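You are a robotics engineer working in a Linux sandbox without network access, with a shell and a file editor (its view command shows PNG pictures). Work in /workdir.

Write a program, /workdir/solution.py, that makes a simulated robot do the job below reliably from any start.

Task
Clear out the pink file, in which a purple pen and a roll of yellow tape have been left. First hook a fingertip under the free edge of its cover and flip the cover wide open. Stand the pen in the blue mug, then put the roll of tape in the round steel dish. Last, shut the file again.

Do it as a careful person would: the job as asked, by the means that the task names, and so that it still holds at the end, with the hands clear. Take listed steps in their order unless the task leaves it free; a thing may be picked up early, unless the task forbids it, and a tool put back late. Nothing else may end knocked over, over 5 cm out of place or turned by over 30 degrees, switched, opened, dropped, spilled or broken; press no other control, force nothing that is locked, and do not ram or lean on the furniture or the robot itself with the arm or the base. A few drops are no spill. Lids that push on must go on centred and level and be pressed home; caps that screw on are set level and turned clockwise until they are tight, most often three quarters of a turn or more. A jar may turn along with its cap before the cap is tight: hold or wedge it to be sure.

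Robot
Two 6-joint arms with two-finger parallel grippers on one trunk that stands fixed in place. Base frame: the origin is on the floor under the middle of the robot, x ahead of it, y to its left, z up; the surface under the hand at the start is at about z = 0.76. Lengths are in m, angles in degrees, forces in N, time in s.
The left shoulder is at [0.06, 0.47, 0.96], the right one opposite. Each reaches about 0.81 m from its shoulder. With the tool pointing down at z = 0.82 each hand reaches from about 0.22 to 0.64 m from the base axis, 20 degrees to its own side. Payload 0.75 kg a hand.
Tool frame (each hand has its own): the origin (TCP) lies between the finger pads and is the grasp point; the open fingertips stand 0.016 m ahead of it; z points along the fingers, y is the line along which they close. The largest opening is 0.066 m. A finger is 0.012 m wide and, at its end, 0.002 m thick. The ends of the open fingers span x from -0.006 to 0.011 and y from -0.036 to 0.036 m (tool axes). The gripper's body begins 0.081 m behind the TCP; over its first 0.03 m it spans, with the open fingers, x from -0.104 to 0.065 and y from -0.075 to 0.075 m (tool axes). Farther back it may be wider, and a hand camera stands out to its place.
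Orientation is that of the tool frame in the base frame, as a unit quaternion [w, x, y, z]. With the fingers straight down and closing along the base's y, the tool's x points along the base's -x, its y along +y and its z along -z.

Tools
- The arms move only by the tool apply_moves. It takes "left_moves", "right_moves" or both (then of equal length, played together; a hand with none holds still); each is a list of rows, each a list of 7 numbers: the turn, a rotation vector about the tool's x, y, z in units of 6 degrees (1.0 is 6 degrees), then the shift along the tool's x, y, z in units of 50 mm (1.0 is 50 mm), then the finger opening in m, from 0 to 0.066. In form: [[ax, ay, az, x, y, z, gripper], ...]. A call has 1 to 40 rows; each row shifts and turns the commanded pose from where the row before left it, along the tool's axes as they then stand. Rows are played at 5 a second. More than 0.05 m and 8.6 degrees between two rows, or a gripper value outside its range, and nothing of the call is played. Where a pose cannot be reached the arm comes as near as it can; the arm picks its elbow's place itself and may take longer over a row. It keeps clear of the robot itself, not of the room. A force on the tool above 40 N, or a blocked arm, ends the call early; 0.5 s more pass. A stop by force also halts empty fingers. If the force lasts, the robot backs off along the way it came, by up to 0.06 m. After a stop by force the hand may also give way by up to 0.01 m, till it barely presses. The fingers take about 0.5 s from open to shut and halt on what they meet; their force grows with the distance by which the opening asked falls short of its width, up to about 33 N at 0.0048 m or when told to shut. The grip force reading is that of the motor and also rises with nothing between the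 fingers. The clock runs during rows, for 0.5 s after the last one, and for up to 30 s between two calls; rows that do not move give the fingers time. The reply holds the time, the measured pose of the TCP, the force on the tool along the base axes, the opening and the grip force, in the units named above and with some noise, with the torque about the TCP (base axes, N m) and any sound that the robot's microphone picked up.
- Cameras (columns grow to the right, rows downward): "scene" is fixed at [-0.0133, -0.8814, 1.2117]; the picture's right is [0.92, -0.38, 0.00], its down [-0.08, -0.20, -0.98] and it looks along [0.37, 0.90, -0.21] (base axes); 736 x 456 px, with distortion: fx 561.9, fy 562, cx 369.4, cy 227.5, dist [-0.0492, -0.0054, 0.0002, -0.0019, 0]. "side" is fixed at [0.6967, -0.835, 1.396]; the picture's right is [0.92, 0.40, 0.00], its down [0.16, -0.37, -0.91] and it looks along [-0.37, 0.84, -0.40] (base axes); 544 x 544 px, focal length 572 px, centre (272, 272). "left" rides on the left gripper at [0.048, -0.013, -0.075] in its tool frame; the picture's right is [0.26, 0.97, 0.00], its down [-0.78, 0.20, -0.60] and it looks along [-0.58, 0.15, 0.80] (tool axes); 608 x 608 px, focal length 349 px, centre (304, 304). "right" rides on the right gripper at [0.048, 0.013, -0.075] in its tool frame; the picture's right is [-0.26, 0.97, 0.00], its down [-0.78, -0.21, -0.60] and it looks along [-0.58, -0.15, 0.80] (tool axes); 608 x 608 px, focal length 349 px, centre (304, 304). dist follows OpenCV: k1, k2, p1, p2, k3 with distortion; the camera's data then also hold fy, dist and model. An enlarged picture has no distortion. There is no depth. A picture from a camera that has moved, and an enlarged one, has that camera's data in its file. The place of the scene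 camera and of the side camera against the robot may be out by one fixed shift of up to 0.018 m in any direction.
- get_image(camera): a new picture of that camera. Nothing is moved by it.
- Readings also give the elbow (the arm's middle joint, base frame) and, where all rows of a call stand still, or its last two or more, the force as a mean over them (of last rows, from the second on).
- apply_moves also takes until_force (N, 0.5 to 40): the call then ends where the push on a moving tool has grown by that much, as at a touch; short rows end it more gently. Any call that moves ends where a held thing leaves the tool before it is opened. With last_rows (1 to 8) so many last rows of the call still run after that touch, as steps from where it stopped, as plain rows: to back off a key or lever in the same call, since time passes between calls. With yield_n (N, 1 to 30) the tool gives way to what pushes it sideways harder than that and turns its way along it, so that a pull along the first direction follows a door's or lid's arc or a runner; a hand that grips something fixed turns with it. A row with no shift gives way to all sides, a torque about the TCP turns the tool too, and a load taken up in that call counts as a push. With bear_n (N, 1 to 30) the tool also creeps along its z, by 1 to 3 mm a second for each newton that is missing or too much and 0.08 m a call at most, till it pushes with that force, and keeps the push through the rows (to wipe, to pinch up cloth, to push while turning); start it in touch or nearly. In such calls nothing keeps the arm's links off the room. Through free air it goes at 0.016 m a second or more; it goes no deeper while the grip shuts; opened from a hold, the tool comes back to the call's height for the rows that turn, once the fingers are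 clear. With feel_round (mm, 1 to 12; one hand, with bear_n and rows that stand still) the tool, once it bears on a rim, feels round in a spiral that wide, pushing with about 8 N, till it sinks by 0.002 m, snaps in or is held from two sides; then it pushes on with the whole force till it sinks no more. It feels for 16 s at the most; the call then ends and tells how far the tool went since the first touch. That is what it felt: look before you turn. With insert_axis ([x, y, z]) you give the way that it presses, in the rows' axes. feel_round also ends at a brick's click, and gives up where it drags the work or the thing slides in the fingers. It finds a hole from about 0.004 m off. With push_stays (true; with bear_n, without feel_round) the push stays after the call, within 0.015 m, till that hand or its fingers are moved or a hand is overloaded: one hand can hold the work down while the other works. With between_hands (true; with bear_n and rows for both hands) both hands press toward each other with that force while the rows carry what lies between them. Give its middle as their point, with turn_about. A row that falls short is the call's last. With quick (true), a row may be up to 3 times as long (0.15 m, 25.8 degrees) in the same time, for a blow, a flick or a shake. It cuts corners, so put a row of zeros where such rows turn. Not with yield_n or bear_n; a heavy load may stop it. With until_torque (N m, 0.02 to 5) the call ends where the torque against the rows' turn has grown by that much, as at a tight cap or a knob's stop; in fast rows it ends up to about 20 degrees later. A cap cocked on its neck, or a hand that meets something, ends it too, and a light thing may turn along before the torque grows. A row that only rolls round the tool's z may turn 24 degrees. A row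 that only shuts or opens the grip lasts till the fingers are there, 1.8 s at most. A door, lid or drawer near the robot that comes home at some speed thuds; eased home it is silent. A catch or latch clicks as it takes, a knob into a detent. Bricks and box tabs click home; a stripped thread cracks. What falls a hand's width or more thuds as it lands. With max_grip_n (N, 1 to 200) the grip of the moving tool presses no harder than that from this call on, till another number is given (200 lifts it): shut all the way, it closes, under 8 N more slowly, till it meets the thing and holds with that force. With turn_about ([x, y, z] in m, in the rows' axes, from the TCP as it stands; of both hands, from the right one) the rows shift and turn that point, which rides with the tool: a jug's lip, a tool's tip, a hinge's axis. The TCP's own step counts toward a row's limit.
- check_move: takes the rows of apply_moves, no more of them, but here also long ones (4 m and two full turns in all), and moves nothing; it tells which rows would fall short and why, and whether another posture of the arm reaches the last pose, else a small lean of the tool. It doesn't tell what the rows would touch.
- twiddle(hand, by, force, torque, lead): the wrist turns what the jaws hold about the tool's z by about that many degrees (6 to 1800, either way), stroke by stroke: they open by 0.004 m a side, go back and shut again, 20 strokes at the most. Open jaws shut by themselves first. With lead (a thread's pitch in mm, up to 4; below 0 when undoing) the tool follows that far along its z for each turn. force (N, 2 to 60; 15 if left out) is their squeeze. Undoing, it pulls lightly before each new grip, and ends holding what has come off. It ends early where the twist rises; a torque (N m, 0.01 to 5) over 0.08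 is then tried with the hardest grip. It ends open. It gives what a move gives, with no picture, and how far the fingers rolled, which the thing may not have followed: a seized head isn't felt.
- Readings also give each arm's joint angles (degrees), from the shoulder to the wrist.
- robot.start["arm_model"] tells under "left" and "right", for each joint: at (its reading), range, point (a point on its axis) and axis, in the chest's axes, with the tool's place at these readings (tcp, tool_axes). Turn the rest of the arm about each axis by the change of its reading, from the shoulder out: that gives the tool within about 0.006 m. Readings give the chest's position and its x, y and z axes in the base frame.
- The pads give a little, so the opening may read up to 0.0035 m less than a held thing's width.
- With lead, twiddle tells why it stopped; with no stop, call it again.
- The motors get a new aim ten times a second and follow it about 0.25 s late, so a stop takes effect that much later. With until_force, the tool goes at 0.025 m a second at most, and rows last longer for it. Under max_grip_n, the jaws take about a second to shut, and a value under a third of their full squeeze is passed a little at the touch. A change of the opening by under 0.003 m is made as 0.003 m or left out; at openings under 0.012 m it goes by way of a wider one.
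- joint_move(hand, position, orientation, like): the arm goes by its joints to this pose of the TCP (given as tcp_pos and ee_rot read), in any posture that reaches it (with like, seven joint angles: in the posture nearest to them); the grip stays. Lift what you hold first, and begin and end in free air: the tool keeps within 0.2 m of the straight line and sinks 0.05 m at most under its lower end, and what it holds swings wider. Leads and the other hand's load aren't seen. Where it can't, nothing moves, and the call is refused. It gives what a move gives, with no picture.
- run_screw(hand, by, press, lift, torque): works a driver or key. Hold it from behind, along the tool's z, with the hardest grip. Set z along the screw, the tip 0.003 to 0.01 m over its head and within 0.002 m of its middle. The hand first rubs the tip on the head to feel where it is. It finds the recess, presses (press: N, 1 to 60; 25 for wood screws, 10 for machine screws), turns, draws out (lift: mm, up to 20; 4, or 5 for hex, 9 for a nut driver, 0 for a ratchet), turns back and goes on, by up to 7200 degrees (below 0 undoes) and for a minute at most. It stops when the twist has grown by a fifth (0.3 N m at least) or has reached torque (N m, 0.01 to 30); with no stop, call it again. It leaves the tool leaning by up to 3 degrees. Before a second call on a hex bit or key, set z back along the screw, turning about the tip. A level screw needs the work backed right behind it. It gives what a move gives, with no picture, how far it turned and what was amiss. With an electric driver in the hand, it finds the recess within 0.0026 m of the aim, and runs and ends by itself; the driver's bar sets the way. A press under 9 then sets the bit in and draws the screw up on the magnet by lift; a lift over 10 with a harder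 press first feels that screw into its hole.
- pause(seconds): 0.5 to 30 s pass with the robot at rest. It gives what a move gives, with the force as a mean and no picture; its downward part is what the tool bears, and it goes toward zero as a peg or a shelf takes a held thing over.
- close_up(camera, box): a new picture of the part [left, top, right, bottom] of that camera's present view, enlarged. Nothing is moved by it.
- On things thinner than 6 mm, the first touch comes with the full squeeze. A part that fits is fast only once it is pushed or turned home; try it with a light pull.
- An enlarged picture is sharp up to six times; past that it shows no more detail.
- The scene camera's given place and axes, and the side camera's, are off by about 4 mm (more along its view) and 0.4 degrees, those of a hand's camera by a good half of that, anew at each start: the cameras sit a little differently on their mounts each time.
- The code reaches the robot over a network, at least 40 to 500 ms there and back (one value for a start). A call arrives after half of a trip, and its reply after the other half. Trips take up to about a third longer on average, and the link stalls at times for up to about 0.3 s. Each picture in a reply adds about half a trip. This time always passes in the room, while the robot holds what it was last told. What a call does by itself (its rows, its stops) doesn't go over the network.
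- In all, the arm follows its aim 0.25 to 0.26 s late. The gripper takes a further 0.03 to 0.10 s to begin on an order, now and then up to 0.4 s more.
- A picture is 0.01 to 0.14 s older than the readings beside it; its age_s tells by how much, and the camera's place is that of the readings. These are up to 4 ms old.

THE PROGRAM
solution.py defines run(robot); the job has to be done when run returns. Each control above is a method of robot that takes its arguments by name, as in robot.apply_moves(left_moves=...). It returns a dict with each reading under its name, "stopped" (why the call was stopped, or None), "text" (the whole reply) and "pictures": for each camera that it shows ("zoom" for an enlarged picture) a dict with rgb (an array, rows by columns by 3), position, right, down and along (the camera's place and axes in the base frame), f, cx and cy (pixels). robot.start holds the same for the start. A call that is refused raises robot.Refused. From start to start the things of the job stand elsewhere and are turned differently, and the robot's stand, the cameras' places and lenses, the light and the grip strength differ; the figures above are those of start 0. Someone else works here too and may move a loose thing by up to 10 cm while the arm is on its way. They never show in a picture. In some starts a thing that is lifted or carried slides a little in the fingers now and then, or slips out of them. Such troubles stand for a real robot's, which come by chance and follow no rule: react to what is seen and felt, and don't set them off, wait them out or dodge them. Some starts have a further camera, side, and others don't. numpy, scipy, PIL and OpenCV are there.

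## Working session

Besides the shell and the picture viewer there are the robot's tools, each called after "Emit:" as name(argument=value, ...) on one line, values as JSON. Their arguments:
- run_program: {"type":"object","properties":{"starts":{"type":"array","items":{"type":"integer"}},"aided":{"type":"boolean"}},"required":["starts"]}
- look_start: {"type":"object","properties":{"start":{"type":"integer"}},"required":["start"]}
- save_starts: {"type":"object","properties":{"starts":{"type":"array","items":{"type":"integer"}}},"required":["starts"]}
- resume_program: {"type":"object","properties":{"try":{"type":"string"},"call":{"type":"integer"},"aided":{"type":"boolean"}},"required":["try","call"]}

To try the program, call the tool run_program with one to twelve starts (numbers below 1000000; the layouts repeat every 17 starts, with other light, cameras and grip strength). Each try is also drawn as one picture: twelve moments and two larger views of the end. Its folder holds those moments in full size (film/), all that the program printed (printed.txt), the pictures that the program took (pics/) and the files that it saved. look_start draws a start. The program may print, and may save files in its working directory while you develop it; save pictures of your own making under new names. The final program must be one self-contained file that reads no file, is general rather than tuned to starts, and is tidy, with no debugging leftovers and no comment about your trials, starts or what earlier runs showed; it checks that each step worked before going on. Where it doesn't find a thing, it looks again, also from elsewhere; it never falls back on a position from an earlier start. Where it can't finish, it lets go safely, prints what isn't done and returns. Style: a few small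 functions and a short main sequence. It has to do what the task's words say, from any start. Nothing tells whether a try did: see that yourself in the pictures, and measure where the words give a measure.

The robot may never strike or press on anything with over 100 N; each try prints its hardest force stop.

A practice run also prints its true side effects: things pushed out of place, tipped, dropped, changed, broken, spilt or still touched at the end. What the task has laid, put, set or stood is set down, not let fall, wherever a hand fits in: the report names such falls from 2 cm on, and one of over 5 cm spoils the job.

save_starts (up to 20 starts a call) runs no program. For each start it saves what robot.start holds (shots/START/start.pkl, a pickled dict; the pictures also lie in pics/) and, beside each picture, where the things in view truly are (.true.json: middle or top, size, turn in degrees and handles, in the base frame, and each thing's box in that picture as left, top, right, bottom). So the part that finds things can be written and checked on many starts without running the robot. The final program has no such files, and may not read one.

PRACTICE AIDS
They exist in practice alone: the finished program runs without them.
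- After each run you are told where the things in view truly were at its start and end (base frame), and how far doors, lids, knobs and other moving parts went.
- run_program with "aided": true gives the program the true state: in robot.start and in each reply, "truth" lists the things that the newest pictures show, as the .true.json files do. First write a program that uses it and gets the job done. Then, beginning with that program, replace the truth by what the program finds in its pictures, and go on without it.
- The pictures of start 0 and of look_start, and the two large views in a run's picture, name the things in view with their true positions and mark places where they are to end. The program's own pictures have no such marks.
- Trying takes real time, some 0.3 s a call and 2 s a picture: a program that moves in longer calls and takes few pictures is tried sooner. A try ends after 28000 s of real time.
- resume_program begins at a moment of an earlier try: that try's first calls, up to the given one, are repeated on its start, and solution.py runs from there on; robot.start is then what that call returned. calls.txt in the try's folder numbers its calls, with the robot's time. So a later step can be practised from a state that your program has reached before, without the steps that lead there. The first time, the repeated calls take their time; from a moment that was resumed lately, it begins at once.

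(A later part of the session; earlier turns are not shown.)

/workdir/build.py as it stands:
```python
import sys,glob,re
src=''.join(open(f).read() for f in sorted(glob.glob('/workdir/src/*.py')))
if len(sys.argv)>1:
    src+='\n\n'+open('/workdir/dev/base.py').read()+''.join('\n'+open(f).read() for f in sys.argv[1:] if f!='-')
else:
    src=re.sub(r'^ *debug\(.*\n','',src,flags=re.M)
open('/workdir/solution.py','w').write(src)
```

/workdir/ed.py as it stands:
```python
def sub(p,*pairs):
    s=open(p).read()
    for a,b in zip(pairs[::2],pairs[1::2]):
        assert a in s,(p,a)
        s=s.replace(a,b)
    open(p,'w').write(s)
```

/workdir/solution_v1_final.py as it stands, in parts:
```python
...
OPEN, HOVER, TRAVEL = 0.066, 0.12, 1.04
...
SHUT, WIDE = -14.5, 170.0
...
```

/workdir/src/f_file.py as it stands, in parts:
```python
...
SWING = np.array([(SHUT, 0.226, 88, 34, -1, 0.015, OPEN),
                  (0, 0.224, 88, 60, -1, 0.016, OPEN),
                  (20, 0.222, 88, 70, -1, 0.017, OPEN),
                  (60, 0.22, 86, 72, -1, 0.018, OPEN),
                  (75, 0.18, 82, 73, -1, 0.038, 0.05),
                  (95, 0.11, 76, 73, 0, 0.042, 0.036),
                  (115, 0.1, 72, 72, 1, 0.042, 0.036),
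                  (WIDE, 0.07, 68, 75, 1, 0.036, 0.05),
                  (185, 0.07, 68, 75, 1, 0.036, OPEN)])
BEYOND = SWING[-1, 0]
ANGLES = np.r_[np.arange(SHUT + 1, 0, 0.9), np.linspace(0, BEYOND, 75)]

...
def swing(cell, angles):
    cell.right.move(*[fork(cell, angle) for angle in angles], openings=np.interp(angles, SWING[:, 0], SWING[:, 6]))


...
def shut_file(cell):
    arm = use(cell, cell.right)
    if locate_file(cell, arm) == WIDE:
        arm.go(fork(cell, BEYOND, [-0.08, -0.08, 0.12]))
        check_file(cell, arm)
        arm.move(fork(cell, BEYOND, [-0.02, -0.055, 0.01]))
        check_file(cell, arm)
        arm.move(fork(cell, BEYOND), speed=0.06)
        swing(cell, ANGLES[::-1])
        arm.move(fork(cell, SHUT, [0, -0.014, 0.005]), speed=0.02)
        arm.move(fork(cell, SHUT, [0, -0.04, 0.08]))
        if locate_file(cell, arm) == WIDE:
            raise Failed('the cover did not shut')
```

```bash
cd /workdir && cat src/a_geom.py && cat dev/base.py dev/resume_head.py dev/r1.py && cat fr2.py && cat dry2.py
```

```text
"""Open the pink file, stand the pen in the mug, put the tape in the dish and shut the file."""
import contextlib
import itertools

import cv2
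import numpy as np
from scipy.spatial.transform import Rotation

UP = np.array([0.0, 0.0, 1.0])
DESK, STAND_TOP, STAND_EDGE = 0.76, 0.833, 0.18
OPEN, HOVER, TRAVEL = 0.066, 0.12, 1.04
FINGER_GREY = np.array([1.04, 1.0, 0.97])

# The file's frame lies on the desk under its middle: x toward the spine, y along the hinge.
HALF_X, HALF_Y, BOARD, PAPER = 0.115, 0.16, 0.0025, 0.016
HINGE = np.array([0.11375, 0.0, 0.07625])
COVER = 0.2345
SHUT, WIDE = -14.5, 170.0

# Sizes of the things; rims and floors are heights over the desk.
PEN_LENGTH, PEN_RADIUS, PEN_HOLD = 0.142, 0.005, 0.107
TAPE_HEIGHT, TAPE_CORE, TAPE_WALL = 0.019, 0.0195, 0.024
MUG_RADIUS, MUG_RIM, MUG_FLOOR = 0.039, 0.095, 0.007
DISH_RADIUS, DISH_RIM, DISH_FLOOR = 0.0755, 0.042, 0.014


class Failed(Exception):
    """A step did not work."""


class NotSeen(Failed):
    """A thing was looked for in vain."""


class OutOfReach(Failed):
    """A move was not begun, since the arm cannot make it."""


# ---------------------------------------------------------------- geometry

def pose(position=(0, 0, 0), turn=(0, 0, 0)):
    """A 4 x 4 pose from a position and a rotation matrix or rotation vector."""
    matrix = np.eye(4)
    matrix[:3, :3] = turn if np.ndim(turn) == 2 else cv2.Rodrigues(np.array(turn, float))[0]
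    matrix[:3, 3] = position
    return matrix


def on_desk(x, y, yaw=0.0):
    return pose([x, y, DESK], [0, 0, yaw])


def carry(frame, points):
    return np.asarray(points) @ frame[:3, :3].T + frame[:3, 3]


def unit(vector):
    return vector / np.linalg.norm(vector, axis=-1, keepdims=True)


def apart(a, b):
    """The level distance between points."""
    return np.linalg.norm((np.asarray(a) - b)[..., :2], axis=-1)


def gap(start, goal):
    """The turn and the shift from one pose to another, in base axes."""
    return np.r_[Rotation.from_matrix(goal[:3, :3] @ start[:3, :3].T).as_rotvec(), goal[:3, 3] - start[:3, 3]]


def nudged(frame, change):
    """The pose turned about its own origin and shifted, both in base axes."""
    return pose(frame[:3, 3] + change[3:], pose(turn=change[:3])[:3, :3] @ frame[:3, :3])


def raised(frame, height):
    return pose(height * UP) @ frame


def backed(tool, distance):
    return tool @ pose([0, 0, -distance])


def bearing(vector):
    return np.degrees(np.arctan2(vector[1], vector[0]))


def aim(heading, tilt=90):
    """The direction that leans from straight down by tilt toward heading (degrees)."""
    heading, tilt = np.radians([heading, tilt])
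    return np.array([np.cos(heading) * np.sin(tilt), np.sin(heading) * np.sin(tilt), -np.cos(tilt)])


def pointing(place, along, across, point=(0, 0, 0)):
    """The pose with its z along, its y nearest to across and its own point at place."""
    x = unit(np.cross(across, along))
    axes = np.column_stack([x, np.cross(along, x), along])
    return pose(place - axes @ point, axes)


def box(*ranges):
    return np.array(list(itertools.product(*ranges)), float)


def finger(width, side, length=0.066):
    """Corners of one finger in the tool frame, from its tip back."""
    cuts = [([-0.0013 - 0.343 * back, 0.0091 + 0.208 * back], [0.091 * back, 0.0001 + 0.41 * back], 0.016 - back)
            for back in (0, length)]
    return np.vstack([box(xs, side * (width / 2 + np.array(ys)), [z]) for xs, ys, z in cuts])


def hand_points(width):
    """Points on the hand, all but the very ends of its fingers, in the tool frame."""
    return np.vstack([finger(width, side, length)[4:] for side in (-1, 1) for length in (0.009, 0.03, 0.045, 0.06)]
                     + [box([-0.025, 0.025], np.linspace(-0.075, 0.075, 7), [-0.081]),
                        box([0.065], [-0.026, 0.026], [-0.073, -0.098]),
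                        box([-0.1], [-0.022, 0.022], [-0.092, -0.12])])


def cover_frame(angle):
    """The cover in the file's frame: it runs from the hinge along -x, its outside faces +z."""
    return pose(HINGE, [0, np.radians(angle), 0])


def file_parts(angle):
    """The file's pink as convex parts, and the paper that hides some of it, in the file's frame."""
    sides = [-HALF_Y, HALF_Y]
    parts = [box([-HALF_X, HALF_X], sides, [0, BOARD]), box([HALF_X - BOARD, HALF_X], sides, [0, 0.075]),
             carry(cover_frame(angle), box([-COVER, 0], sides, [-BOARD / 2, BOARD / 2]))]
    if angle == SHUT:
        return [np.vstack(parts)], []
    return parts, [box([-0.104, 0.1], [-0.151, 0.151], [PAPER - 0.001, PAPER])]
np.set_printoptions(precision=1,suppress=True,linewidth=170)
import sys,pickle
LOG=open("log.txt","w",buffering=1)
def debug(*a):print(file=LOG,*[round(float(x),2) if isinstance(x,(float,np.floating)) else x for x in a])
def truth(arm,*names):
    return [(t['name'],t.get('now',t.get('centre',t.get('top')))) for t in arm.reply.get('truth',[]) if any(n in t['name'] for n in names)]
NV=[0]
def keep(arm,v):
    NV[0]+=1
    pickle.dump((v.frame,arm.where(),v.rgb.clip(0,255).astype(np.uint8),v.hidden.astype(np.uint8),arm.reply.get('truth')),open(f'v{NV[0]:02d}.pkl','wb'))
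    return f"look {NV[0]} {arm.side} t={arm.reply.get('clock')} at {arm.where()[:3,3]*1000}"
LAST={}
_cs=Arm.check_stop
def _check(self):
    for t in self.reply.get('truth',[]) or []:
        if t['name'] in('pen','insulating tape','mug blue','parts dish','lever arch file'):
            p=np.array(t.get('centre',t.get('top')))*1000
            if np.abs(p-LAST.get(t['name'],0)).max()>2.5:
                debug('   truth',t['name'],p,t.get('yaw'),t.get('tilt'),'tcp',self.side,self.where()[:3,3]*1000,'t',self.reply.get('clock'));LAST[t['name']]=p
    if self.reply.get('sound'):debug('   sound',self.reply['sound'])
    _cs(self)
Arm.check_stop=_check

AM={'left': {'at': [29.58, -12.49, 0.0, 83.85, -0.05, 109.06, 29.52], 'range': [[-175.0, 175.0], [-104.0, 70.0], [0.0, 0.0], [2.0, 178.0], [-175.0, 175.0], [-105.0, 126.0], [-175.0, 175.0]], 'point': [[0.06, 0.47, -0.0481], [0.06, 0.47, 0.0], [0.06, 0.47, 0.0], [0.0541, 0.4733, 0.3058], [0.2189, 0.3798, 0.3697], [0.3013, 0.333, 0.4017], [0.3007, 0.3334, 0.2969]], 'axis': [[0.0, 0.0, -1.0], [0.4937, 0.8696, 0.0], [0.0, 0.0, 0.0], [0.4937, 0.8696, 0.0], [-0.824, 0.4678, -0.3196], [0.4935, 0.8698, 0.0008], [0.006, -0.0043, 1.0]], 'slides': [False, False, False, False, False, False, False], 'tcp': [0.3002, 0.3338, 0.2019], 'tool_axes': [[-1.0, 0.0001, 0.0052], [0.0001, 1.0, 0.0043], [-0.0052, 0.0043, -1.0]]}, 'right': {'at': [0.03, -19.38, 0.0, 90.87, -0.09, 108.9, 0.07], 'range': [[-175.0, 175.0], [-104.0, 70.0], [0.0, 0.0], [2.0, 178.0], [-175.0, 175.0], [-105.0, 126.0], [-175.0, 175.0]], 'point': [[0.06, -0.47, -0.048], [0.06, -0.47, 0.0], [0.06, -0.47, 0.0], [0.0166, -0.47, 0.3028], [0.2063, -0.4699, 0.3663], [0.3011, -0.4699, 0.398], [0.3004, -0.47, 0.2933]], 'axis': [[0.0, 0.0, 1.0], [-0.0005, 1.0, 0.0], [0.0, 0.0, 0.0], [-0.0005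, 1.0, 0.0], [0.9483, 0.0005, 0.3175], [0.0, 1.0, -0.0014], [-0.0067, -0.0014, -1.0]], 'slides': [False, False, False, False, False, False, False], 'tcp': [0.2998, -0.4702, 0.1983], 'tool_axes': [[-1.0, 0.0021, 0.0059], [0.002, 1.0, -0.0015], [-0.0059, -0.0014, -1.0]]}}
def resumed(robot):
    st=robot.start
    st.setdefault('arm_model',AM)
    pics=dict(st.get('pictures') or {})
    for h in('left','right'):
        if h not in pics:pics[h]=robot.get_image(camera=h)['pictures'][h]
    st['pictures']=pics
    cell=Cell(robot);arm=cell.right
    arm.offsets=np.radians([-0.3,-0.4,0.5,1.9,-2.6,-2.3]);cell.place=np.array([0.3739,0.2062,0.0]);cell.angle=WIDE
    j=arm.solve(fork(cell,BEYOND),arm.read_joints())
    arm.aimed=j.copy();arm.way=np.array([1,1,-1,1,1,1.0]);arm.command=arm.chain(arm.lead(j))[0]
    debug('resumed',gap(fork(cell,BEYOND),arm.where())*1000,np.degrees(arm.read_joints()),np.array(arm.read('force')))
    return cell,arm
def state(arm,tag):
    debug(tag,'t',arm.reply['clock'],'tcp',arm.where()[:3,3]*1000,'J',np.degrees(arm.read_joints()),'F',np.array(arm.read('force')),'T',np.array(arm.read('ft_torque'))*100,'w',arm.read('width')*1000,'ff',arm.read('finger_force'),[(t['name'],t.get('now',t.get('centre'))) for t in arm.reply.get('truth',[]) if 'file' in t['name']])
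BASE=SWING.copy()
V0=(95,0.11,76,73,0,0.042,0.036)
VAR={
'P':[V0,(115,0.095,71,72,1,0.04,0.036),(138,0.087,65,72,1,0.037,0.042),(WIDE,0.062,62,73,1,0.035,0.05),(187,0.06,60,73,1,0.035,OPEN)],
'M':[V0,(115,0.09,70,72,1,0.04,0.036),(135,0.073,63,72,1,0.037,0.042),(WIDE,0.06,57,73,1,0.034,0.05),(188,0.06,57,73,1,0.034,OPEN)]}
def run(robot):
    global SWING,BEYOND
    cell,arm=resumed(robot)
    arm.mount=nudged(arm.mount,np.r_[0,0,0,0.0006,0.0016,-0.0021])
    cell.spread=np.diag(np.r_[0.002,0.002,0.01,np.radians([0.3]*12)]**2)
    for name,free in(('P',1),('P',0),('M',0)):
        arm.move(fork(cell,BEYOND,[-0.02,-0.065,0.01]),speed=0.08)
        SWING=np.vstack([BASE[:5],VAR[name]]);BEYOND=SWING[-1,0]
        arm.move(fork(cell,BEYOND,[-0.04,-0.07,0.06]))
        cell.look(arm)
        off=np.array([0,0,0.0]);keepplace=cell.place.copy()
        if free:
            sh=arm.points[0][:2];R=pose(turn=[0,0,-0.16])[:2,:2];cell.place=np.r_[sh+R@(cell.place[:2]-sh),cell.place[2]-0.16]
        arm.move(fork(cell,BEYOND,[-0.02,-0.055,0.01]))
        arm.move(fork(cell,BEYOND),speed=0.06)
        A=np.arange(BEYOND,124,-2.0)
        debug('RES',name,'free' if free else 'cover')
        for k in range(len(A)):
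            try:swing(cell,A[k:k+1])
            except Failed as e:
                debug('RES STOP',A[k]);arm.grip(OPEN);arm.reset_command();break
            tr={t['name']:t for t in arm.reply.get('truth',[])}
            cj=arm.solve(arm.command,arm.read_joints()-arm.offsets)+arm.offsets
            F=np.array(arm.read('force'))
            debug('RES',A[k],'J23',np.degrees(arm.read_joints()[1:3]),'err',np.degrees(cj-arm.read_joints()),'F',F,np.linalg.norm(F),'T',np.round(np.array(arm.read('ft_torque'))*100),'off',gap(fork(cell,A[k]),arm.where())[3:]*1000,tr.get('file cover',{}).get('now'),tr.get('lever arch file',{}).get('centre'))
        swing(cell,np.linspace(A[k],BEYOND,26))
        arm.move(fork(cell,BEYOND,[-0.02,-0.055,0.01]),speed=0.08)
        cell.place=keepplace
from dbg import *
import dbg,re
G=vars(dbg);G['debug']=lambda *a:None;G['keep']=lambda *a:0
np.set_printoptions(precision=1,suppress=True)
class Rb: pass
r=Rb();r.start=pickle.load(open('shots/1010/start.pkl','rb'))
c=Cell(r);a=c.right
a.offsets=np.radians([-0.3,-0.4,0.5,1.9,-2.6,-2.3])
def reading(j,w2,w3):
    fr,S=a.chain(j);W=(S[3:]+np.cross(S[:3].T,-0.2*fr[:3,2]).T)[:,:3]
    lever=apart(carry(fr,[0,0,-0.2]),a.points[0])
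    t2=(22*lever-5.2) if w2<0 else -6*lever
    t3=0.42*t2*0+( (-1.2+10*(lever-0.45)) if w3>0 else 2.2)
    return np.linalg.norm(np.linalg.solve(W.T,[0,t2,t3]))
def path(place,verbose=False):
    c.place=np.array(place);j=a.solve(fork(c,G['BEYOND'],[-0.08,-0.08,0.12]))
    if j is None:return 'no start'
    out=[];prev=None
    for ang in G['ANGLES'][::-1]:
        g=fork(c,ang);j0=j;j=a.solve(g,j)
        if j is None:return f'fail at {ang:.1f} {np.degrees(j0)}'
        if prev is not None and np.abs(j-j0).max()>0.8:return f'jump at {ang}'
        P=carry(np.linalg.inv(c.file)@g,hand_points(np.interp(ang,G['SWING'][:,0],G['SWING'][:,6])))
        out.append((ang,*np.degrees(j),reading(j,np.sign(j[1]-j0[1]),np.sign(j[2]-j0[2])),np.degrees(np.abs(j-j0).max())*(prev is not None),1000*P[P[:,1]<-0.19][:,2].min()));prev=1
    o=np.array(out)
    if verbose:print(o[::3])
    return f'elbow min {o[:,3].min():.0f} J5 {o[:,5].min():.0f} J6 {o[:,6].min():.0f}..{o[:,6].max():.0f} F {o[1:,7].max():.1f} step {o[:,8].max():.1f} low(far) {o[o[:,0]>90,9].min():.0f}'
if __name__=='__main__':
    print(path([0.3739,0.2062,0],True))
    for p in [(0.375,0.209,0.035),(0.375,0.215,0.06),(0.378,0.22,0.08),(0.38,0.225,0.1),(0.37,0.21,-0.06),(0.37,0.15,0),(0.37,0.1,0),(0.37,-0.15,0)]:print(p,path(p))
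from dbg import *
import dbg,collections
G=vars(dbg);np.set_printoptions(precision=3)
G['debug']=lambda *a:None
G['keep']=lambda *a:0
class Rb:
    class Refused(Exception):pass
    def get_image(s,camera):return s.start
def setj(a,j):
    a.reply=dict(a.reply);a.reply[a.side+'_joint angles']=np.insert(np.degrees(j),2,0)
CELL=[None];_ci=Cell.__init__
def ci(c,r):_ci(c,r);CELL[0]=c
Cell.__init__=ci
def lead(a,j):
    jump=np.abs(j-a.aimed).max()
    a.aimed=j.copy();setj(a,j);T=a.where();c=CELL[0]
    W['maxx']=max(W['maxx'],carry(T,hand_points(a.opening))[:,0].max())
    W['jump']=max(W['jump'],jump)
    if W['insweep']:W['sw'].append((T[2,3],np.degrees(j[4])))
    if not W['shut'] and W['phase']=='things':
        if not c.has_room(raised(T,0.002),a.opening):W['notes'].add('hand touches in '+sys._getframe(3).f_code.co_name+'/'+sys._getframe(4).f_code.co_name)
        if a.load is not None:
            P=carry(T,a.load);P=np.vstack([P*k+P[::-1]*(1-k) for k in(1,.75,.5)])
            x,y,_=carry(np.linalg.inv(c.file),P).T
            m=apart(P,W['mug']);d=apart(P,W['dish'])
            if ((P[:,2]<.856)&(m>.033)&(m<.045)).any() or (P[:,2]<c.ground(P)-.003).any() or ((x>HALF_X-.004)&(abs(y)<.16)&(P[:,2]<DESK+.078+.18*(x-HALF_X))).any() or ((P[:,2]<.802)&(d>.07)&(d<.078)).any():W['notes'].add('load touches in '+sys._getframe(3).f_code.co_name+'/'+sys._getframe(4).f_code.co_name)
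    return j
Arm.lead=lead
Arm.play=lambda a,steps,**k:setattr(a,'opening',steps[-1][1])
_sw=Arm.sweep
def sweep(a,g):
    W['insweep']=True
    try:_sw(a,g)
    finally:W['insweep']=False
    W['nsweep']+=1
Arm.sweep=sweep
Arm.look=lambda a,**k:type('V',(),dict(share=lambda s,c,p:W['shut']))()
Arm.find_fingers=lambda a:None
Cell.fit_file=lambda c,a,v:True
def gf(c,v):c.place=np.array(W['file']);return True
Cell.guess_file=gf
G['check_held']=lambda a,i:None
def cp(a,i,p):
    if a.load is not None and W['shift']>0:W['shift']-=1;raise Failed('shifted (staged)')
G['check_place']=cp
sw=swing
def swing2(c,a):sw(c,a);W['shut']=float(a[-1]<0)
G['swing']=swing2
G['see']=lambda c,v,i:W[i.name] if not W['in'+i.name] else None
Pen.find_vessel=staticmethod(lambda v:W['mug']);Tape.find_vessel=staticmethod(lambda v:W['dish'])
Pen.is_in=lambda s,v,r:W['inpen'];Tape.is_in=lambda s,v,r:W['intape']
pk=pick
def pk2(c,a,i,f,fl):W['item']=i.name;W['hold']=h=pk(c,a,i,f,fl);W['picks'].append(a.side[0]+type(i).__name__);return h
G['pick']=pk2
sd=set_down
def sd2(a,g,o):
    sd(a,g,o);P=g@np.linalg.inv(W['hold']);n=W['item']
    W['in'+n]=apart(P[:3,3],W['mug' if n=='pen' else 'dish'])<.03
    P[2,3]=CELL[0].ground(P[:3,3]);W[n]=P
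G['set_down']=sd2
pa=put_away
def pa2(*a):
    W['phase']='things'
    pa(*a)
    W['phase']=''
G['put_away']=pa2
_lg=let_go
def lg(a):
    if a.load is not None:a.reply[a.side+'_width']=0.01
    _lg(a)
G['let_go']=lg
def trial(st,file,mug,dish,pen,tape,shift=0):
    global W
    W=dict(file=file,shut=1.,inpen=False,intape=False,mug=mug,dish=dish,pen=pen,tape=tape,shift=shift,maxx=0,jump=0,insweep=False,sw=[],nsweep=0,notes=set(),phase='',picks=[])
    out=[];G['print']=lambda s:out.append(s)
    r=Rb();r.start=st;run(r)
    return out,W
if __name__=='__main__':
    rng=np.random.default_rng(int(sys.argv[1]));res=collections.Counter();t0=time.time()
    while time.time()-t0<float(sys.argv[2]):
        s=int(rng.choice([2,3,5,2,3,5]+list(range(17))))
        st=pickle.load(open(f'shots/{s}/start.pkl','rb'));T={}
        for f in glob.glob(f'shots/{s}/pics/*.true.json'):
            for t in json.load(open(f))['things']:T[t['name']]=t
        if 'mug blue' not in T or 'parts dish' not in T:continue
        fc=T['file cover']['centre'];F=on_desk(fc[0],fc[1])
        mug=np.array([*T['mug blue']['top'][:2],.855]);dish=np.array([*T['parts dish']['top'][:2],.802])
        pp=[rng.uniform(-.085,.05),rng.uniform(-.06,.12)];yaw=-90+rng.uniform(-10,10) if rng.random()<.6 else rng.uniform(-180,180)
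        tp=[rng.uniform(-.04,.065),rng.uniform(-.12,-.03)]
        out,w=trial(st,(fc[0],fc[1],0.),mug,dish,F@pose([*pp,PAPER],np.radians(yaw)*UP),F@pose([*tp,PAPER]),int(rng.random()<.4))
        out=sorted(set(o for o in out if 'staged' not in o))
        sw_=np.array(w['sw']).min(0) if w['sw'] else None
        res[' '.join(w['picks'])]+=1
        if len(out)>1 or w['notes'] or w['maxx']>.66 or w['jump']>.6 or sw_[0]<.97:sys.stdout.write(f"{s} {np.round(pp,3)} {yaw:.0f} {out} {w['picks']} {w['notes']} maxx {w['maxx']:.2f} jump {w['jump']:.2f} sweeps {w['nsweep']} {sw_}\n");sys.stdout.flush()
    sys.stdout.write(str(res)+'\n')
```

```bash
cd /workdir && cat src/g_things.py
```

```text
# ---------------------------------------------------------------- pen and tape

class Pen:
    """Held near its top by a hand that leans toward its point, and stood upright in the mug."""

    name, opening, widths, spare = 'pen', 0.03, (0.005, 0.015), (-0.01, 0.01)
    vessel, beside, depth, wall = 'mug', 0.3, MUG_RIM - MUG_FLOOR, (0, MUG_RADIUS + 0.04)
    body = box([-PEN_LENGTH / 2, PEN_LENGTH / 2], [-PEN_RADIUS, PEN_RADIUS], [0, 2 * PEN_RADIUS])
    find, find_vessel = staticmethod(find_pen), staticmethod(find_mug)

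    def grips(self, arm, pen):
        for tilt in (30, 40, 20, 10):
            yield pen @ pointing([PEN_LENGTH / 2 - PEN_HOLD, 0, 0.0005], aim(0, tilt), aim(90), [0.0091, 0, 0.016])

    def releases(self, arm, floor, hold):
        for lean, turn in box([0, 15], [80, 60, 100, 40, 120, 20, 0, -30, -60, -90]):
            heading = arm.heading(floor) + turn * arm.sign
            point = [PEN_LENGTH / 2, 0, PEN_RADIUS]
            yield pointing(floor, aim(heading + 180, 90 - lean), aim(heading - 90), point) @ hold

    def sits_right(self, view, pen):
        """Whether the barrel begins and ends where it should on a pen in this pose."""
        strips = [box(x + np.array([-0.002, 0, 0.002]), np.linspace(-0.008, 0.008, 9), [PEN_RADIUS])
                  for x in (-0.08, -0.05, 0.003, 0.1)]
        debug('sits', [round(float(view.share(is_purple, carry(pen, strip))), 2) for strip in strips])
        return [view.share(is_purple, carry(pen, strip)) > 0.1 for strip in strips] == [False, True, True, False]

    def is_in(self, view, rim):
        debug('purple', view.share(is_purple, GRID[apart(GRID, rim) < MUG_RADIUS - 0.003] + rim[2] * UP))
        return view.share(is_purple, GRID[apart(GRID, rim) < MUG_RADIUS - 0.003] + rim[2] * UP) > 0.01


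class CrampedPen(Pen):
    """Held wherever there is room for the hand, and laid down again with its point away from the arm."""

    def grips(self, arm, pen):
        for tilt, place, heading in box([0, -15, 15, -30, 30, -45], [0, 0.025, -0.025, 0.045, -0.045], [0, 180]):
            tip = [0.0091 if tilt > 0 else -0.0013, 0, 0.016]
            yield pen @ pointing([place, 0, 0.0005], aim(heading, tilt), aim(heading + 90), tip)

    def releases(self, arm, floor, hold):
        for turn in (30, 0, 60, -30):
            yield pose(floor, np.radians(arm.heading(floor) - turn * arm.sign) * UP) @ hold


class Tape:
    """Pinched by its wall and laid flat in the dish."""

    name, opening, widths, spare = 'tape', 0.04, (0.009, 0.024), (-0.02, -0.09)
    vessel, beside, depth, wall = 'dish', -0.3, DISH_RIM - DISH_FLOOR, (DISH_RADIUS - 0.012, DISH_RADIUS + 0.006)
    body = np.array([0.031 * aim(heading) + z * UP for heading in range(0, 360, 30) for z in (0, TAPE_HEIGHT)])
    find, find_vessel = staticmethod(find_tape), staticmethod(find_dish)

    def grips(self, arm, tape):
        for tilt, turn, side in box([5, 15, 25, 35, 45], [0, 20, -20, 40, -40], [-arm.sign, arm.sign]):
            heading = arm.heading(tape[:3, 3]) + turn
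            place = carry(tape, side * TAPE_WALL * aim(heading + 90) + 0.015 * UP)
            yield pointing(place, aim(heading, tilt), aim(heading + 90), [0.0035, 0, 0.004])

    def releases(self, arm, floor, hold):
        for turn in (0, 30, -30, 60, -60, 90, -90, 120, -120, 150, -150, 180):
            yaw = arm.heading(floor) + turn + 90 - bearing(hold[:3, 1])
            yield pose(floor, np.radians(yaw) * UP) @ hold

    def sits_right(self, view, tape):
        debug('sits', round(float(view.share(is_yellow, carry(tape, 0.85 * self.body))), 2))
        return view.share(is_yellow, carry(tape, 0.85 * self.body)) > 0.25

    def is_in(self, view, rim):
        tape = find_tape(view, DESK + DISH_FLOOR)
        return tape is not None and apart(tape[:3, 3], rim) < 0.035


def see(cell, arm, item):
    """The item's pose on the paper or on the desk in a new picture, or None."""
    view = cell.look(arm)
    for ground in (DESK + PAPER, DESK):
        found = item.find(view, ground)
        if found is not None and abs(cell.ground(found[:3, 3]) - ground) < 0.005:
            debug('see', item.name, found[:3, 3] * 1000, bearing(found[:3, 0]))
            return found
    return None


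def locate_vessel(cell, arm, item):
    """The middle of the vessel's rim, as seen from right over it."""
    known = cell.obstacles.get(item.vessel)
    guess = carry(cell.file, [0, item.beside, 0.06]) if known is None else known[0]
    for _ in range(4):
        rim = search(arm, lambda: item.find_vessel(cell.look(arm)), guess, item.vessel)
        debug('vessel', rim * 1000)
        cell.obstacles[item.vessel] = (rim, *item.wall)
        if apart(rim, guess) < 0.02:
            return rim
        guess = rim
    raise Failed(f'the {item.vessel} is not seen twice in one place')


def is_stowed(cell, arm, item, rim):
    """Whether the item shows in the vessel, from where the hand is or from a second side."""
    aside = rim + 0.06 * aim(arm.heading(rim) + 40 * arm.sign)
    return item.is_in(arm.look(), rim) or face(arm, aside, 0.19) and item.is_in(arm.look(), rim)


def plan_release(cell, arm, item, floor, hold):
    return next(cell.usable(arm, item.releases(arm, floor, hold), item.opening, raised), None)


def plan_grip(cell, arm, item, found, floor):
    """A grip on the item with which it can also be set down on that floor, or None."""
    grips = cell.usable(arm, item.grips(arm, found), item.opening, backed)
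    return next((grip for grip in grips
                 if plan_release(cell, arm, item, floor, np.linalg.inv(found) @ grip) is not None), None)


def check_held(arm, item):
    debug('held', arm.read('width') * 1000, arm.read('finger_force'))
    if not item.widths[0] < arm.read('width') < item.widths[1]:
        raise Failed(f'the {item.name} is not in the hand')


def check_place(arm, item, place):
    if not item.sits_right(arm.look(masked=False), place):
        raise Failed(f'the {item.name} has shifted')


def pick(cell, arm, item, found, floor):
    """Takes the item, looking again on the way down, and gives the tool's pose in the item's frame."""
    for distance in (HOVER, 0.06, 0.03):
        goal = plan_grip(cell, arm, item, found, floor)
        if goal is None:
            raise Failed(f'the {arm.side} hand finds no way to take the {item.name}')
        debug('grip', goal[:3, 3] * 1000, bearing(goal[:3, 2]), np.degrees(np.arccos(-goal[2, 2])), np.degrees(arm.solve(goal)))
        if distance > 0.03:
            arm.go(backed(goal, distance))
            before, found = found, see(cell, arm, item)
            if found is None or apart(found[:3, 3], before[:3, 3]) > 0.015:
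                raise Failed(f'the {item.name} is not where it was')
    arm.grip(item.opening)
    arm.settle(backed(goal, 0.03))
    check_place(arm, item, found)
    arm.settle(goal)
    arm.grip(0, max_grip_n=20)
    check_held(arm, item)
    hold = np.linalg.inv(found) @ goal
    arm.load, arm.taken_at = carry(np.linalg.inv(hold), item.body), goal
    arm.move(raised(goal, 0.01), raised(backed(goal, HOVER), 0.01), speed=0.1)
    check_held(arm, item)
    return hold


def take(cell, arms, item, floor):
    """Picks the item up with the first arm that can bring it to that floor. Gives arm and hold, or None."""
    for arm in arms:
        with contextlib.suppress(NotSeen):
            found = search(use(cell, arm), lambda: see(cell, arm, item), carry(cell.file, [0.03, 0, PAPER]), item.name)
            if plan_grip(cell, arm, item, found, floor) is not None:
                return arm, pick(cell, arm, item, found, floor)
    return None


def set_down(arm, goal, opening):
    """Comes down to the pose from over it, lets go and rises again."""
    arm.move(raised(goal, 0.02), speed=0.1)
    arm.move(goal, speed=0.03)
    debug('down', gap(goal, arm.where())[3:] * 1000)
    arm.grip(opening)
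    arm.load = None
    arm.move(raised(goal, HOVER), speed=0.1)
    arm.grip(OPEN)


def put(cell, arm, item, hold, floor):
    goal = plan_release(cell, arm, item, floor, hold)
    if goal is None:
        raise Failed(f'the {arm.side} hand finds no way to set the {item.name} down')
    arm.go(raised(goal, HOVER))
    check_held(arm, item)
    check_place(arm, item, arm.where() @ np.linalg.inv(hold))
    set_down(arm, goal, item.opening)


def lay_free(cell, arms, item):
    """Moves the item to a spare place on the paper, where it is easy to take, if a hand can get at it."""
    floor = carry(cell.file, [*item.spare, PAPER + 0.002])
    taken = take(cell, arms, item, floor)
    if taken:
        put(cell, taken[0], item, taken[1], floor)
    return taken is not None


def put_away(cell, item, cramped):
    """Puts the item in its vessel with the arm on that side, or with the other one if only that can."""
    arms = (cell.left, cell.right) if item.beside > 0 else (cell.right, cell.left)
    locate_file(cell, use(cell, arms[0]))
    rim = locate_vessel(cell, arms[0], item)
    if is_stowed(cell, arms[0], item, rim):
        return
    floor = rim - item.depth * UP
    taken = take(cell, arms, item, floor) or lay_free(cell, arms, cramped) and take(cell, arms, item, floor)
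    if not taken:
        raise Failed(f'the {item.name} is not seen where a hand can take it')
    arm, hold = taken
    put(cell, arm, item, hold, locate_vessel(cell, arm, item) - item.depth * UP)
    if not is_stowed(cell, arm, item, locate_vessel(cell, arm, item)):
        raise Failed(f'the {item.name} is not in the {item.vessel}')
```

```bash
cd /workdir && cp -r src src_bak5 && cat > t40.py <<'EOF'
from ed import sub
sub('src/f_file.py',
"""                  (115, 0.1, 72, 72, 1, 0.042, 0.036),
                  (WIDE, 0.07, 68, 75, 1, 0.036, 0.05),
                  (185, 0.07, 68, 75, 1, 0.036, OPEN)])
BEYOND = SWING[-1, 0]
""",
"""                  (115, 0.09, 70, 72, 1, 0.04, 0.036),
                  (135, 0.073, 63, 72, 1, 0.037, 0.042),
                  (WIDE, 0.06, 57, 73, 1, 0.034, 0.05),
                  (188, 0.06, 57, 73, 1, 0.034, OPEN)])
BEYOND, HEAVY = SWING[-1, 0], 120
""",
"""        swing(cell, ANGLES[::-1])
""",
"""        for angle in ANGLES[ANGLES > HEAVY][::-1]:  # the stretched arm lifts the most here, so it goes step by step
            swing(cell, [angle])
        swing(cell, ANGLES[ANGLES <= HEAVY][::-1])
""")
EOF
python3 t40.py && python3 build.py - && python3 fr2.py && (timeout 200 python3 dry2.py 1 90 & timeout 200 python3 dry2.py 2 90; wait)
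```

```text
[[188.   44.9  59.1  60.6 134.1  19.7 122.2  30.8   0.   46.2]
 [180.4  44.8  58.5  61.  133.1  19.6 123.2  30.9   0.3  50.9]
 [172.8  44.8  57.7  61.7 132.7  19.5 123.6  30.6   0.3  55.7]
 [165.1  44.7  56.9  61.8 128.9  19.6 122.4  15.4   2.   60.9]
 [157.5  44.6  56.1  62.  123.6  20.  119.2  30.5   1.6  67.3]
 [149.9  44.6  55.2  62.5 119.4  20.6 114.5  30.2   1.8  75.1]
 [142.3  44.7  54.   63.5 116.3  21.4 108.3  29.7   2.2  81.8]
 [134.6  44.8  52.8  64.8 113.8  22.3 101.1  29.1   2.4  78.8]
 [127.   44.3  51.7  65.4 108.3  24.7  96.5  28.9   1.7  79.7]
 [119.4  44.   50.5  66.3 104.2  27.1  91.   28.5   1.9  83. ]
 [111.8  43.4  49.4  67.1 101.2  29.7  85.   28.2   2.   87.8]
 [104.2  42.7  48.5  67.4  98.6  32.5  79.2  28.    1.9  94.4]
 [ 96.5  42.1  47.6  67.7  96.4  35.   73.6  27.9   1.8 103.4]
 [ 88.9  41.7  45.   67.8  91.1  37.3  71.7  27.8   1.9 126.9]
 [ 81.3  41.6  41.6  68.3  86.3  39.4  70.   27.5   1.5 154.3]
 [ 73.7  42.2  37.7  70.2  83.1  41.1  66.8  26.7   1.6 181.2]
 [ 66.1  43.4  31.9  76.5  82.8  41.8  59.8  24.4   2.4 201.5]
 [ 58.4  45.2  26.9  83.   83.9  41.5  51.3  22.5   3.5 213.9]
 [ 50.8  47.6  24.9  88.8  88.7  39.5  38.6  21.1   4.3 206.5]
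 [ 43.2  49.9  23.7  93.8  94.5  37.8  24.9  20.1   4.7 197.2]
 [ 35.6  52.2  23.5  98.2 101.1  36.7  10.3   5.9   5.  184.9]
 [ 27.9  54.3  24.1 101.8 108.2  36.3  -4.9   6.    5.1 161.1]
 [ 20.3  56.2  25.7 104.7 115.3  36.8 -20.3   6.2   5.1 136.2]
 [ 12.7  58.3  27.4 105.4 116.3  34.  -29.2   6.2   2.9 116. ]
 [  5.1  60.1  29.9 105.2 116.7  31.2 -37.8  16.5   2.9  93.3]
 [ -0.9  61.3  32.2 103.8 113.3  28.  -40.2  16.8   3.3  74.3]
 [ -3.6  62.   33.3 101.  100.7  24.1 -27.6  17.3   4.7  66.6]
 [ -6.3  62.7  34.8  97.8  83.6  21.7 -10.6  17.9   6.2  58.9]
 [ -9.   63.3  36.7  94.2  63.7  21.4   9.2  18.6   6.7  51.2]
 [-11.7  63.9  38.9  90.2  45.4  23.4  27.5  19.5   5.7  43.5]]
elbow min 61 J5 19 J6 -43..124 F 31.1 step 6.7 low(far) 46
(0.375, 0.209, 0.035) elbow min 55 J5 19 J6 -40..136 F 34.4 step 5.9 low(far) 46
(0.375, 0.215, 0.06) elbow min 49 J5 19 J6 -37..147 F 39.0 step 5.4 low(far) 46
(0.378, 0.22, 0.08) elbow min 42 J5 19 J6 -34..160 F 46.8 step 5.0 low(far) 46
(0.38, 0.225, 0.1) fail at 188.0 [ 42.9  33.9  84.2 115.1  24.2 138.3]
(0.37, 0.21, -0.06) elbow min 67 J5 17 J6 -50..105 F 28.1 step 9.0 low(far) 46
(0.37, 0.15, 0) elbow min 77 J5 21 J6 -52..115 F 24.7 step 6.5 low(far) 46
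(0.37, 0.1, 0) elbow min 87 J5 21 J6 -56..114 F 22.1 step 6.2 low(far) 46
(0.37, -0.15, 0) elbow min 108 J5 36 J6 -65..116 F 17.4 step 4.9 low(far) 46Traceback (most recent call last):
  File "/workdir/dry2.py", line 90, in <module>
    out,w=trial(st,(fc[0],fc[1],0.),mug,dish,F@pose([*pp,PAPER],np.radians(yaw)*UP),F@pose([*tp,PAPER]),int(rng.random()<.4))
          ~~~~~^^^^^^^^^^^^^^^^^^^^^^^^^^^^^^^^^^^^^^^^^^^^^^^^^^^^^^^^^^^^^^^^^^^^^^^^^^^^^^^^^^^^^^^^^^^^^^^^^^^^^^^^^^^^^^
  File "/workdir/dry2.py", line 76, in trial
    r=Rb();r.start=st;run(r)
                      ~~~^^^
  File "<string>", line 1006, in run
  File "<string>", line 990, in attempt
  File "<string>", line 729, in open_file
  File "<string>", line 713, in locate_file
  File "<string>", line 648, in search
  File "<string>", line 707, in find
AttributeError: 'V' object has no attribute 'hidden'
Traceback (most recent call last):
  File "/workdir/dry2.py", line 90, in <module>
    out,w=trial(st,(fc[0],fc[1],0.),mug,dish,F@pose([*pp,PAPER],np.radians(yaw)*UP),F@pose([*tp,PAPER]),int(rng.random()<.4))
          ~~~~~^^^^^^^^^^^^^^^^^^^^^^^^^^^^^^^^^^^^^^^^^^^^^^^^^^^^^^^^^^^^^^^^^^^^^^^^^^^^^^^^^^^^^^^^^^^^^^^^^^^^^^^^^^^^^^
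  File "/workdir/dry2.py", line 76, in trial
    r=Rb();r.start=st;run(r)
                      ~~~^^^
  File "<string>", line 1006, in run
  File "<string>", line 990, in attempt
  File "<string>", line 729, in open_file
  File "<string>", line 713, in locate_file
  File "<string>", line 648, in search
  File "<string>", line 707, in find
AttributeError: 'V' object has no attribute 'hidden'
```

```bash
cd /workdir && python3 build.py && sed -i 's/^Arm.find_fingers=lambda a:None/Arm.find_fingers=lambda a:None\nArm.reset_command=lambda a:None/' dry2.py && (timeout 300 python3 dry2.py 1 120 & timeout 300 python3 dry2.py 2 120; wait); python3 build.py -
```

```text
Traceback (most recent call last):
  File "/workdir/dry2.py", line 91, in <module>
    out,w=trial(st,(fc[0],fc[1],0.),mug,dish,F@pose([*pp,PAPER],np.radians(yaw)*UP),F@pose([*tp,PAPER]),int(rng.random()<.4))
          ~~~~~^^^^^^^^^^^^^^^^^^^^^^^^^^^^^^^^^^^^^^^^^^^^^^^^^^^^^^^^^^^^^^^^^^^^^^^^^^^^^^^^^^^^^^^^^^^^^^^^^^^^^^^^^^^^^^
  File "/workdir/dry2.py", line 77, in trial
    r=Rb();r.start=st;run(r)
                      ~~~^^^
  File "<string>", line 1006, in run
  File "<string>", line 990, in attempt
  File "<string>", line 729, in open_file
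  File "<string>", line 713, in locate_file
  File "<string>", line 648, in search
  File "<string>", line 707, in find
AttributeError: 'V' object has no attribute 'hidden'
Traceback (most recent call last):
  File "/workdir/dry2.py", line 91, in <module>
    out,w=trial(st,(fc[0],fc[1],0.),mug,dish,F@pose([*pp,PAPER],np.radians(yaw)*UP),F@pose([*tp,PAPER]),int(rng.random()<.4))
          ~~~~~^^^^^^^^^^^^^^^^^^^^^^^^^^^^^^^^^^^^^^^^^^^^^^^^^^^^^^^^^^^^^^^^^^^^^^^^^^^^^^^^^^^^^^^^^^^^^^^^^^^^^^^^^^^^^^
  File "/workdir/dry2.py", line 77, in trial
    r=Rb();r.start=st;run(r)
                      ~~~^^^
  File "<string>", line 1006, in run
  File "<string>", line 990, in attempt
  File "<string>", line 729, in open_file
  File "<string>", line 713, in locate_file
  File "<string>", line 648, in search
  File "<string>", line 707, in find
AttributeError: 'V' object has no attribute 'hidden'
```

```bash
cd /workdir && cat dbg.py && sed -i "s/^Arm.look=lambda a,\*\*k:type('V',(),dict(share=lambda s,c,p:W\['shut'\]))()/Arm.look=lambda a,**k:type('V',(),dict(share=lambda s,c,p:W['shut'] if c is is_pink else 1.,hidden=np.zeros((9,9),np.float32),project=lambda s,p:np.zeros((3,2),np.float32)))()/" dry2.py && grep -n "Arm.look" dry2.py && (timeout 300 python3 dry2.py 1 120 & timeout 300 python3 dry2.py 2 120; wait)
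```

```text
import numpy as np,cv2,pickle,glob,json,time,sys
from PIL import Image
np.set_printoptions(precision=4,suppress=True,linewidth=170)
exec(''.join(open(f).read() for f in sorted(glob.glob('/workdir/src/*.py'))))
import tk
def debug(*a):print(*a)
def read_pose(r,h):
    w,x,y,z=r[h+'_ee_rot'];return pose(r[h+'_tcp_pos'],Rotation.from_quat([x,y,z,w]).as_matrix())
def hview(c,h,w=0.066):
    v=View(c);s=-1 if h=='left' else 1
    cam=pose([0.048,s*0.013,-0.075],np.column_stack([[-s*0.2588,0.9659,0],[-0.7755,-s*0.2078,-0.596],[-0.5757,-s*0.1543,0.803]]))
    T=v.frame@np.linalg.inv(cam)
    for k in(-1,1):v.hide(carry(T,finger(w,k)))
    v.tool=T;v.cam=cam
    return v
def draw(v,frames,parts,f):
    im=v.rgb.clip(0,255).astype(np.uint8).copy();im[v.hidden>0]=im[v.hidden>0]//2+np.array([0,40,0],np.uint8)
    for fr,col in zip(frames,[(255,0,0),(0,255,0)]):
        for u in v.project(outline_points(v,fr,parts)[0],fr):cv2.circle(im,tuple(np.round(u).astype(int).tolist()),1,col,-1)
    Image.fromarray(im).save(f)
def kview(f):
    fr,tool,rgb,hid,tr=pickle.load(open(f,'rb'))[:5]
    v=View(dict(rgb=rgb,position=fr[:3,3],right=fr[:3,0],down=fr[:3,1],along=fr[:3,2],f=348.8,cx=304,cy=304))
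    v.rgb=rgb.astype(np.float32);v.hidden=hid.astype(np.float32);v.tool=tool;v.truth={t['name']:t for t in tr or []}
    return v
37:Arm.look=lambda a,**k:type('V',(),dict(share=lambda s,c,p:W['shut'] if c is is_pink else 1.,hidden=np.zeros((9,9),np.float32),project=lambda s,p:np.zeros((3,2),np.float32)))()
4 [0.047 0.113] 15 ['All done.'] ['lPen', 'rTape'] {'load touches in pk2/take'} maxx 0.57 jump 0.31 sweeps 2 [ 1.04  19.697]
3 [ 0.045 -0.019] 20 ['All done.'] ['rPen', 'rTape'] {'load touches in pk2/take'} maxx 0.57 jump 0.40 sweeps 3 [ 1.04  46.612]
Counter({'lPen rTape': 8, 'lPen lPen rTape': 3, 'rPen rTape': 2, 'lCrampedPen lCrampedPen lPen rTape': 1, 'rPen rPen rTape': 1})
Counter({'lPen rTape': 3, 'rPen rTape': 2, 'rPen rPen rTape': 1, 'lPen lPen lTape': 1})
```

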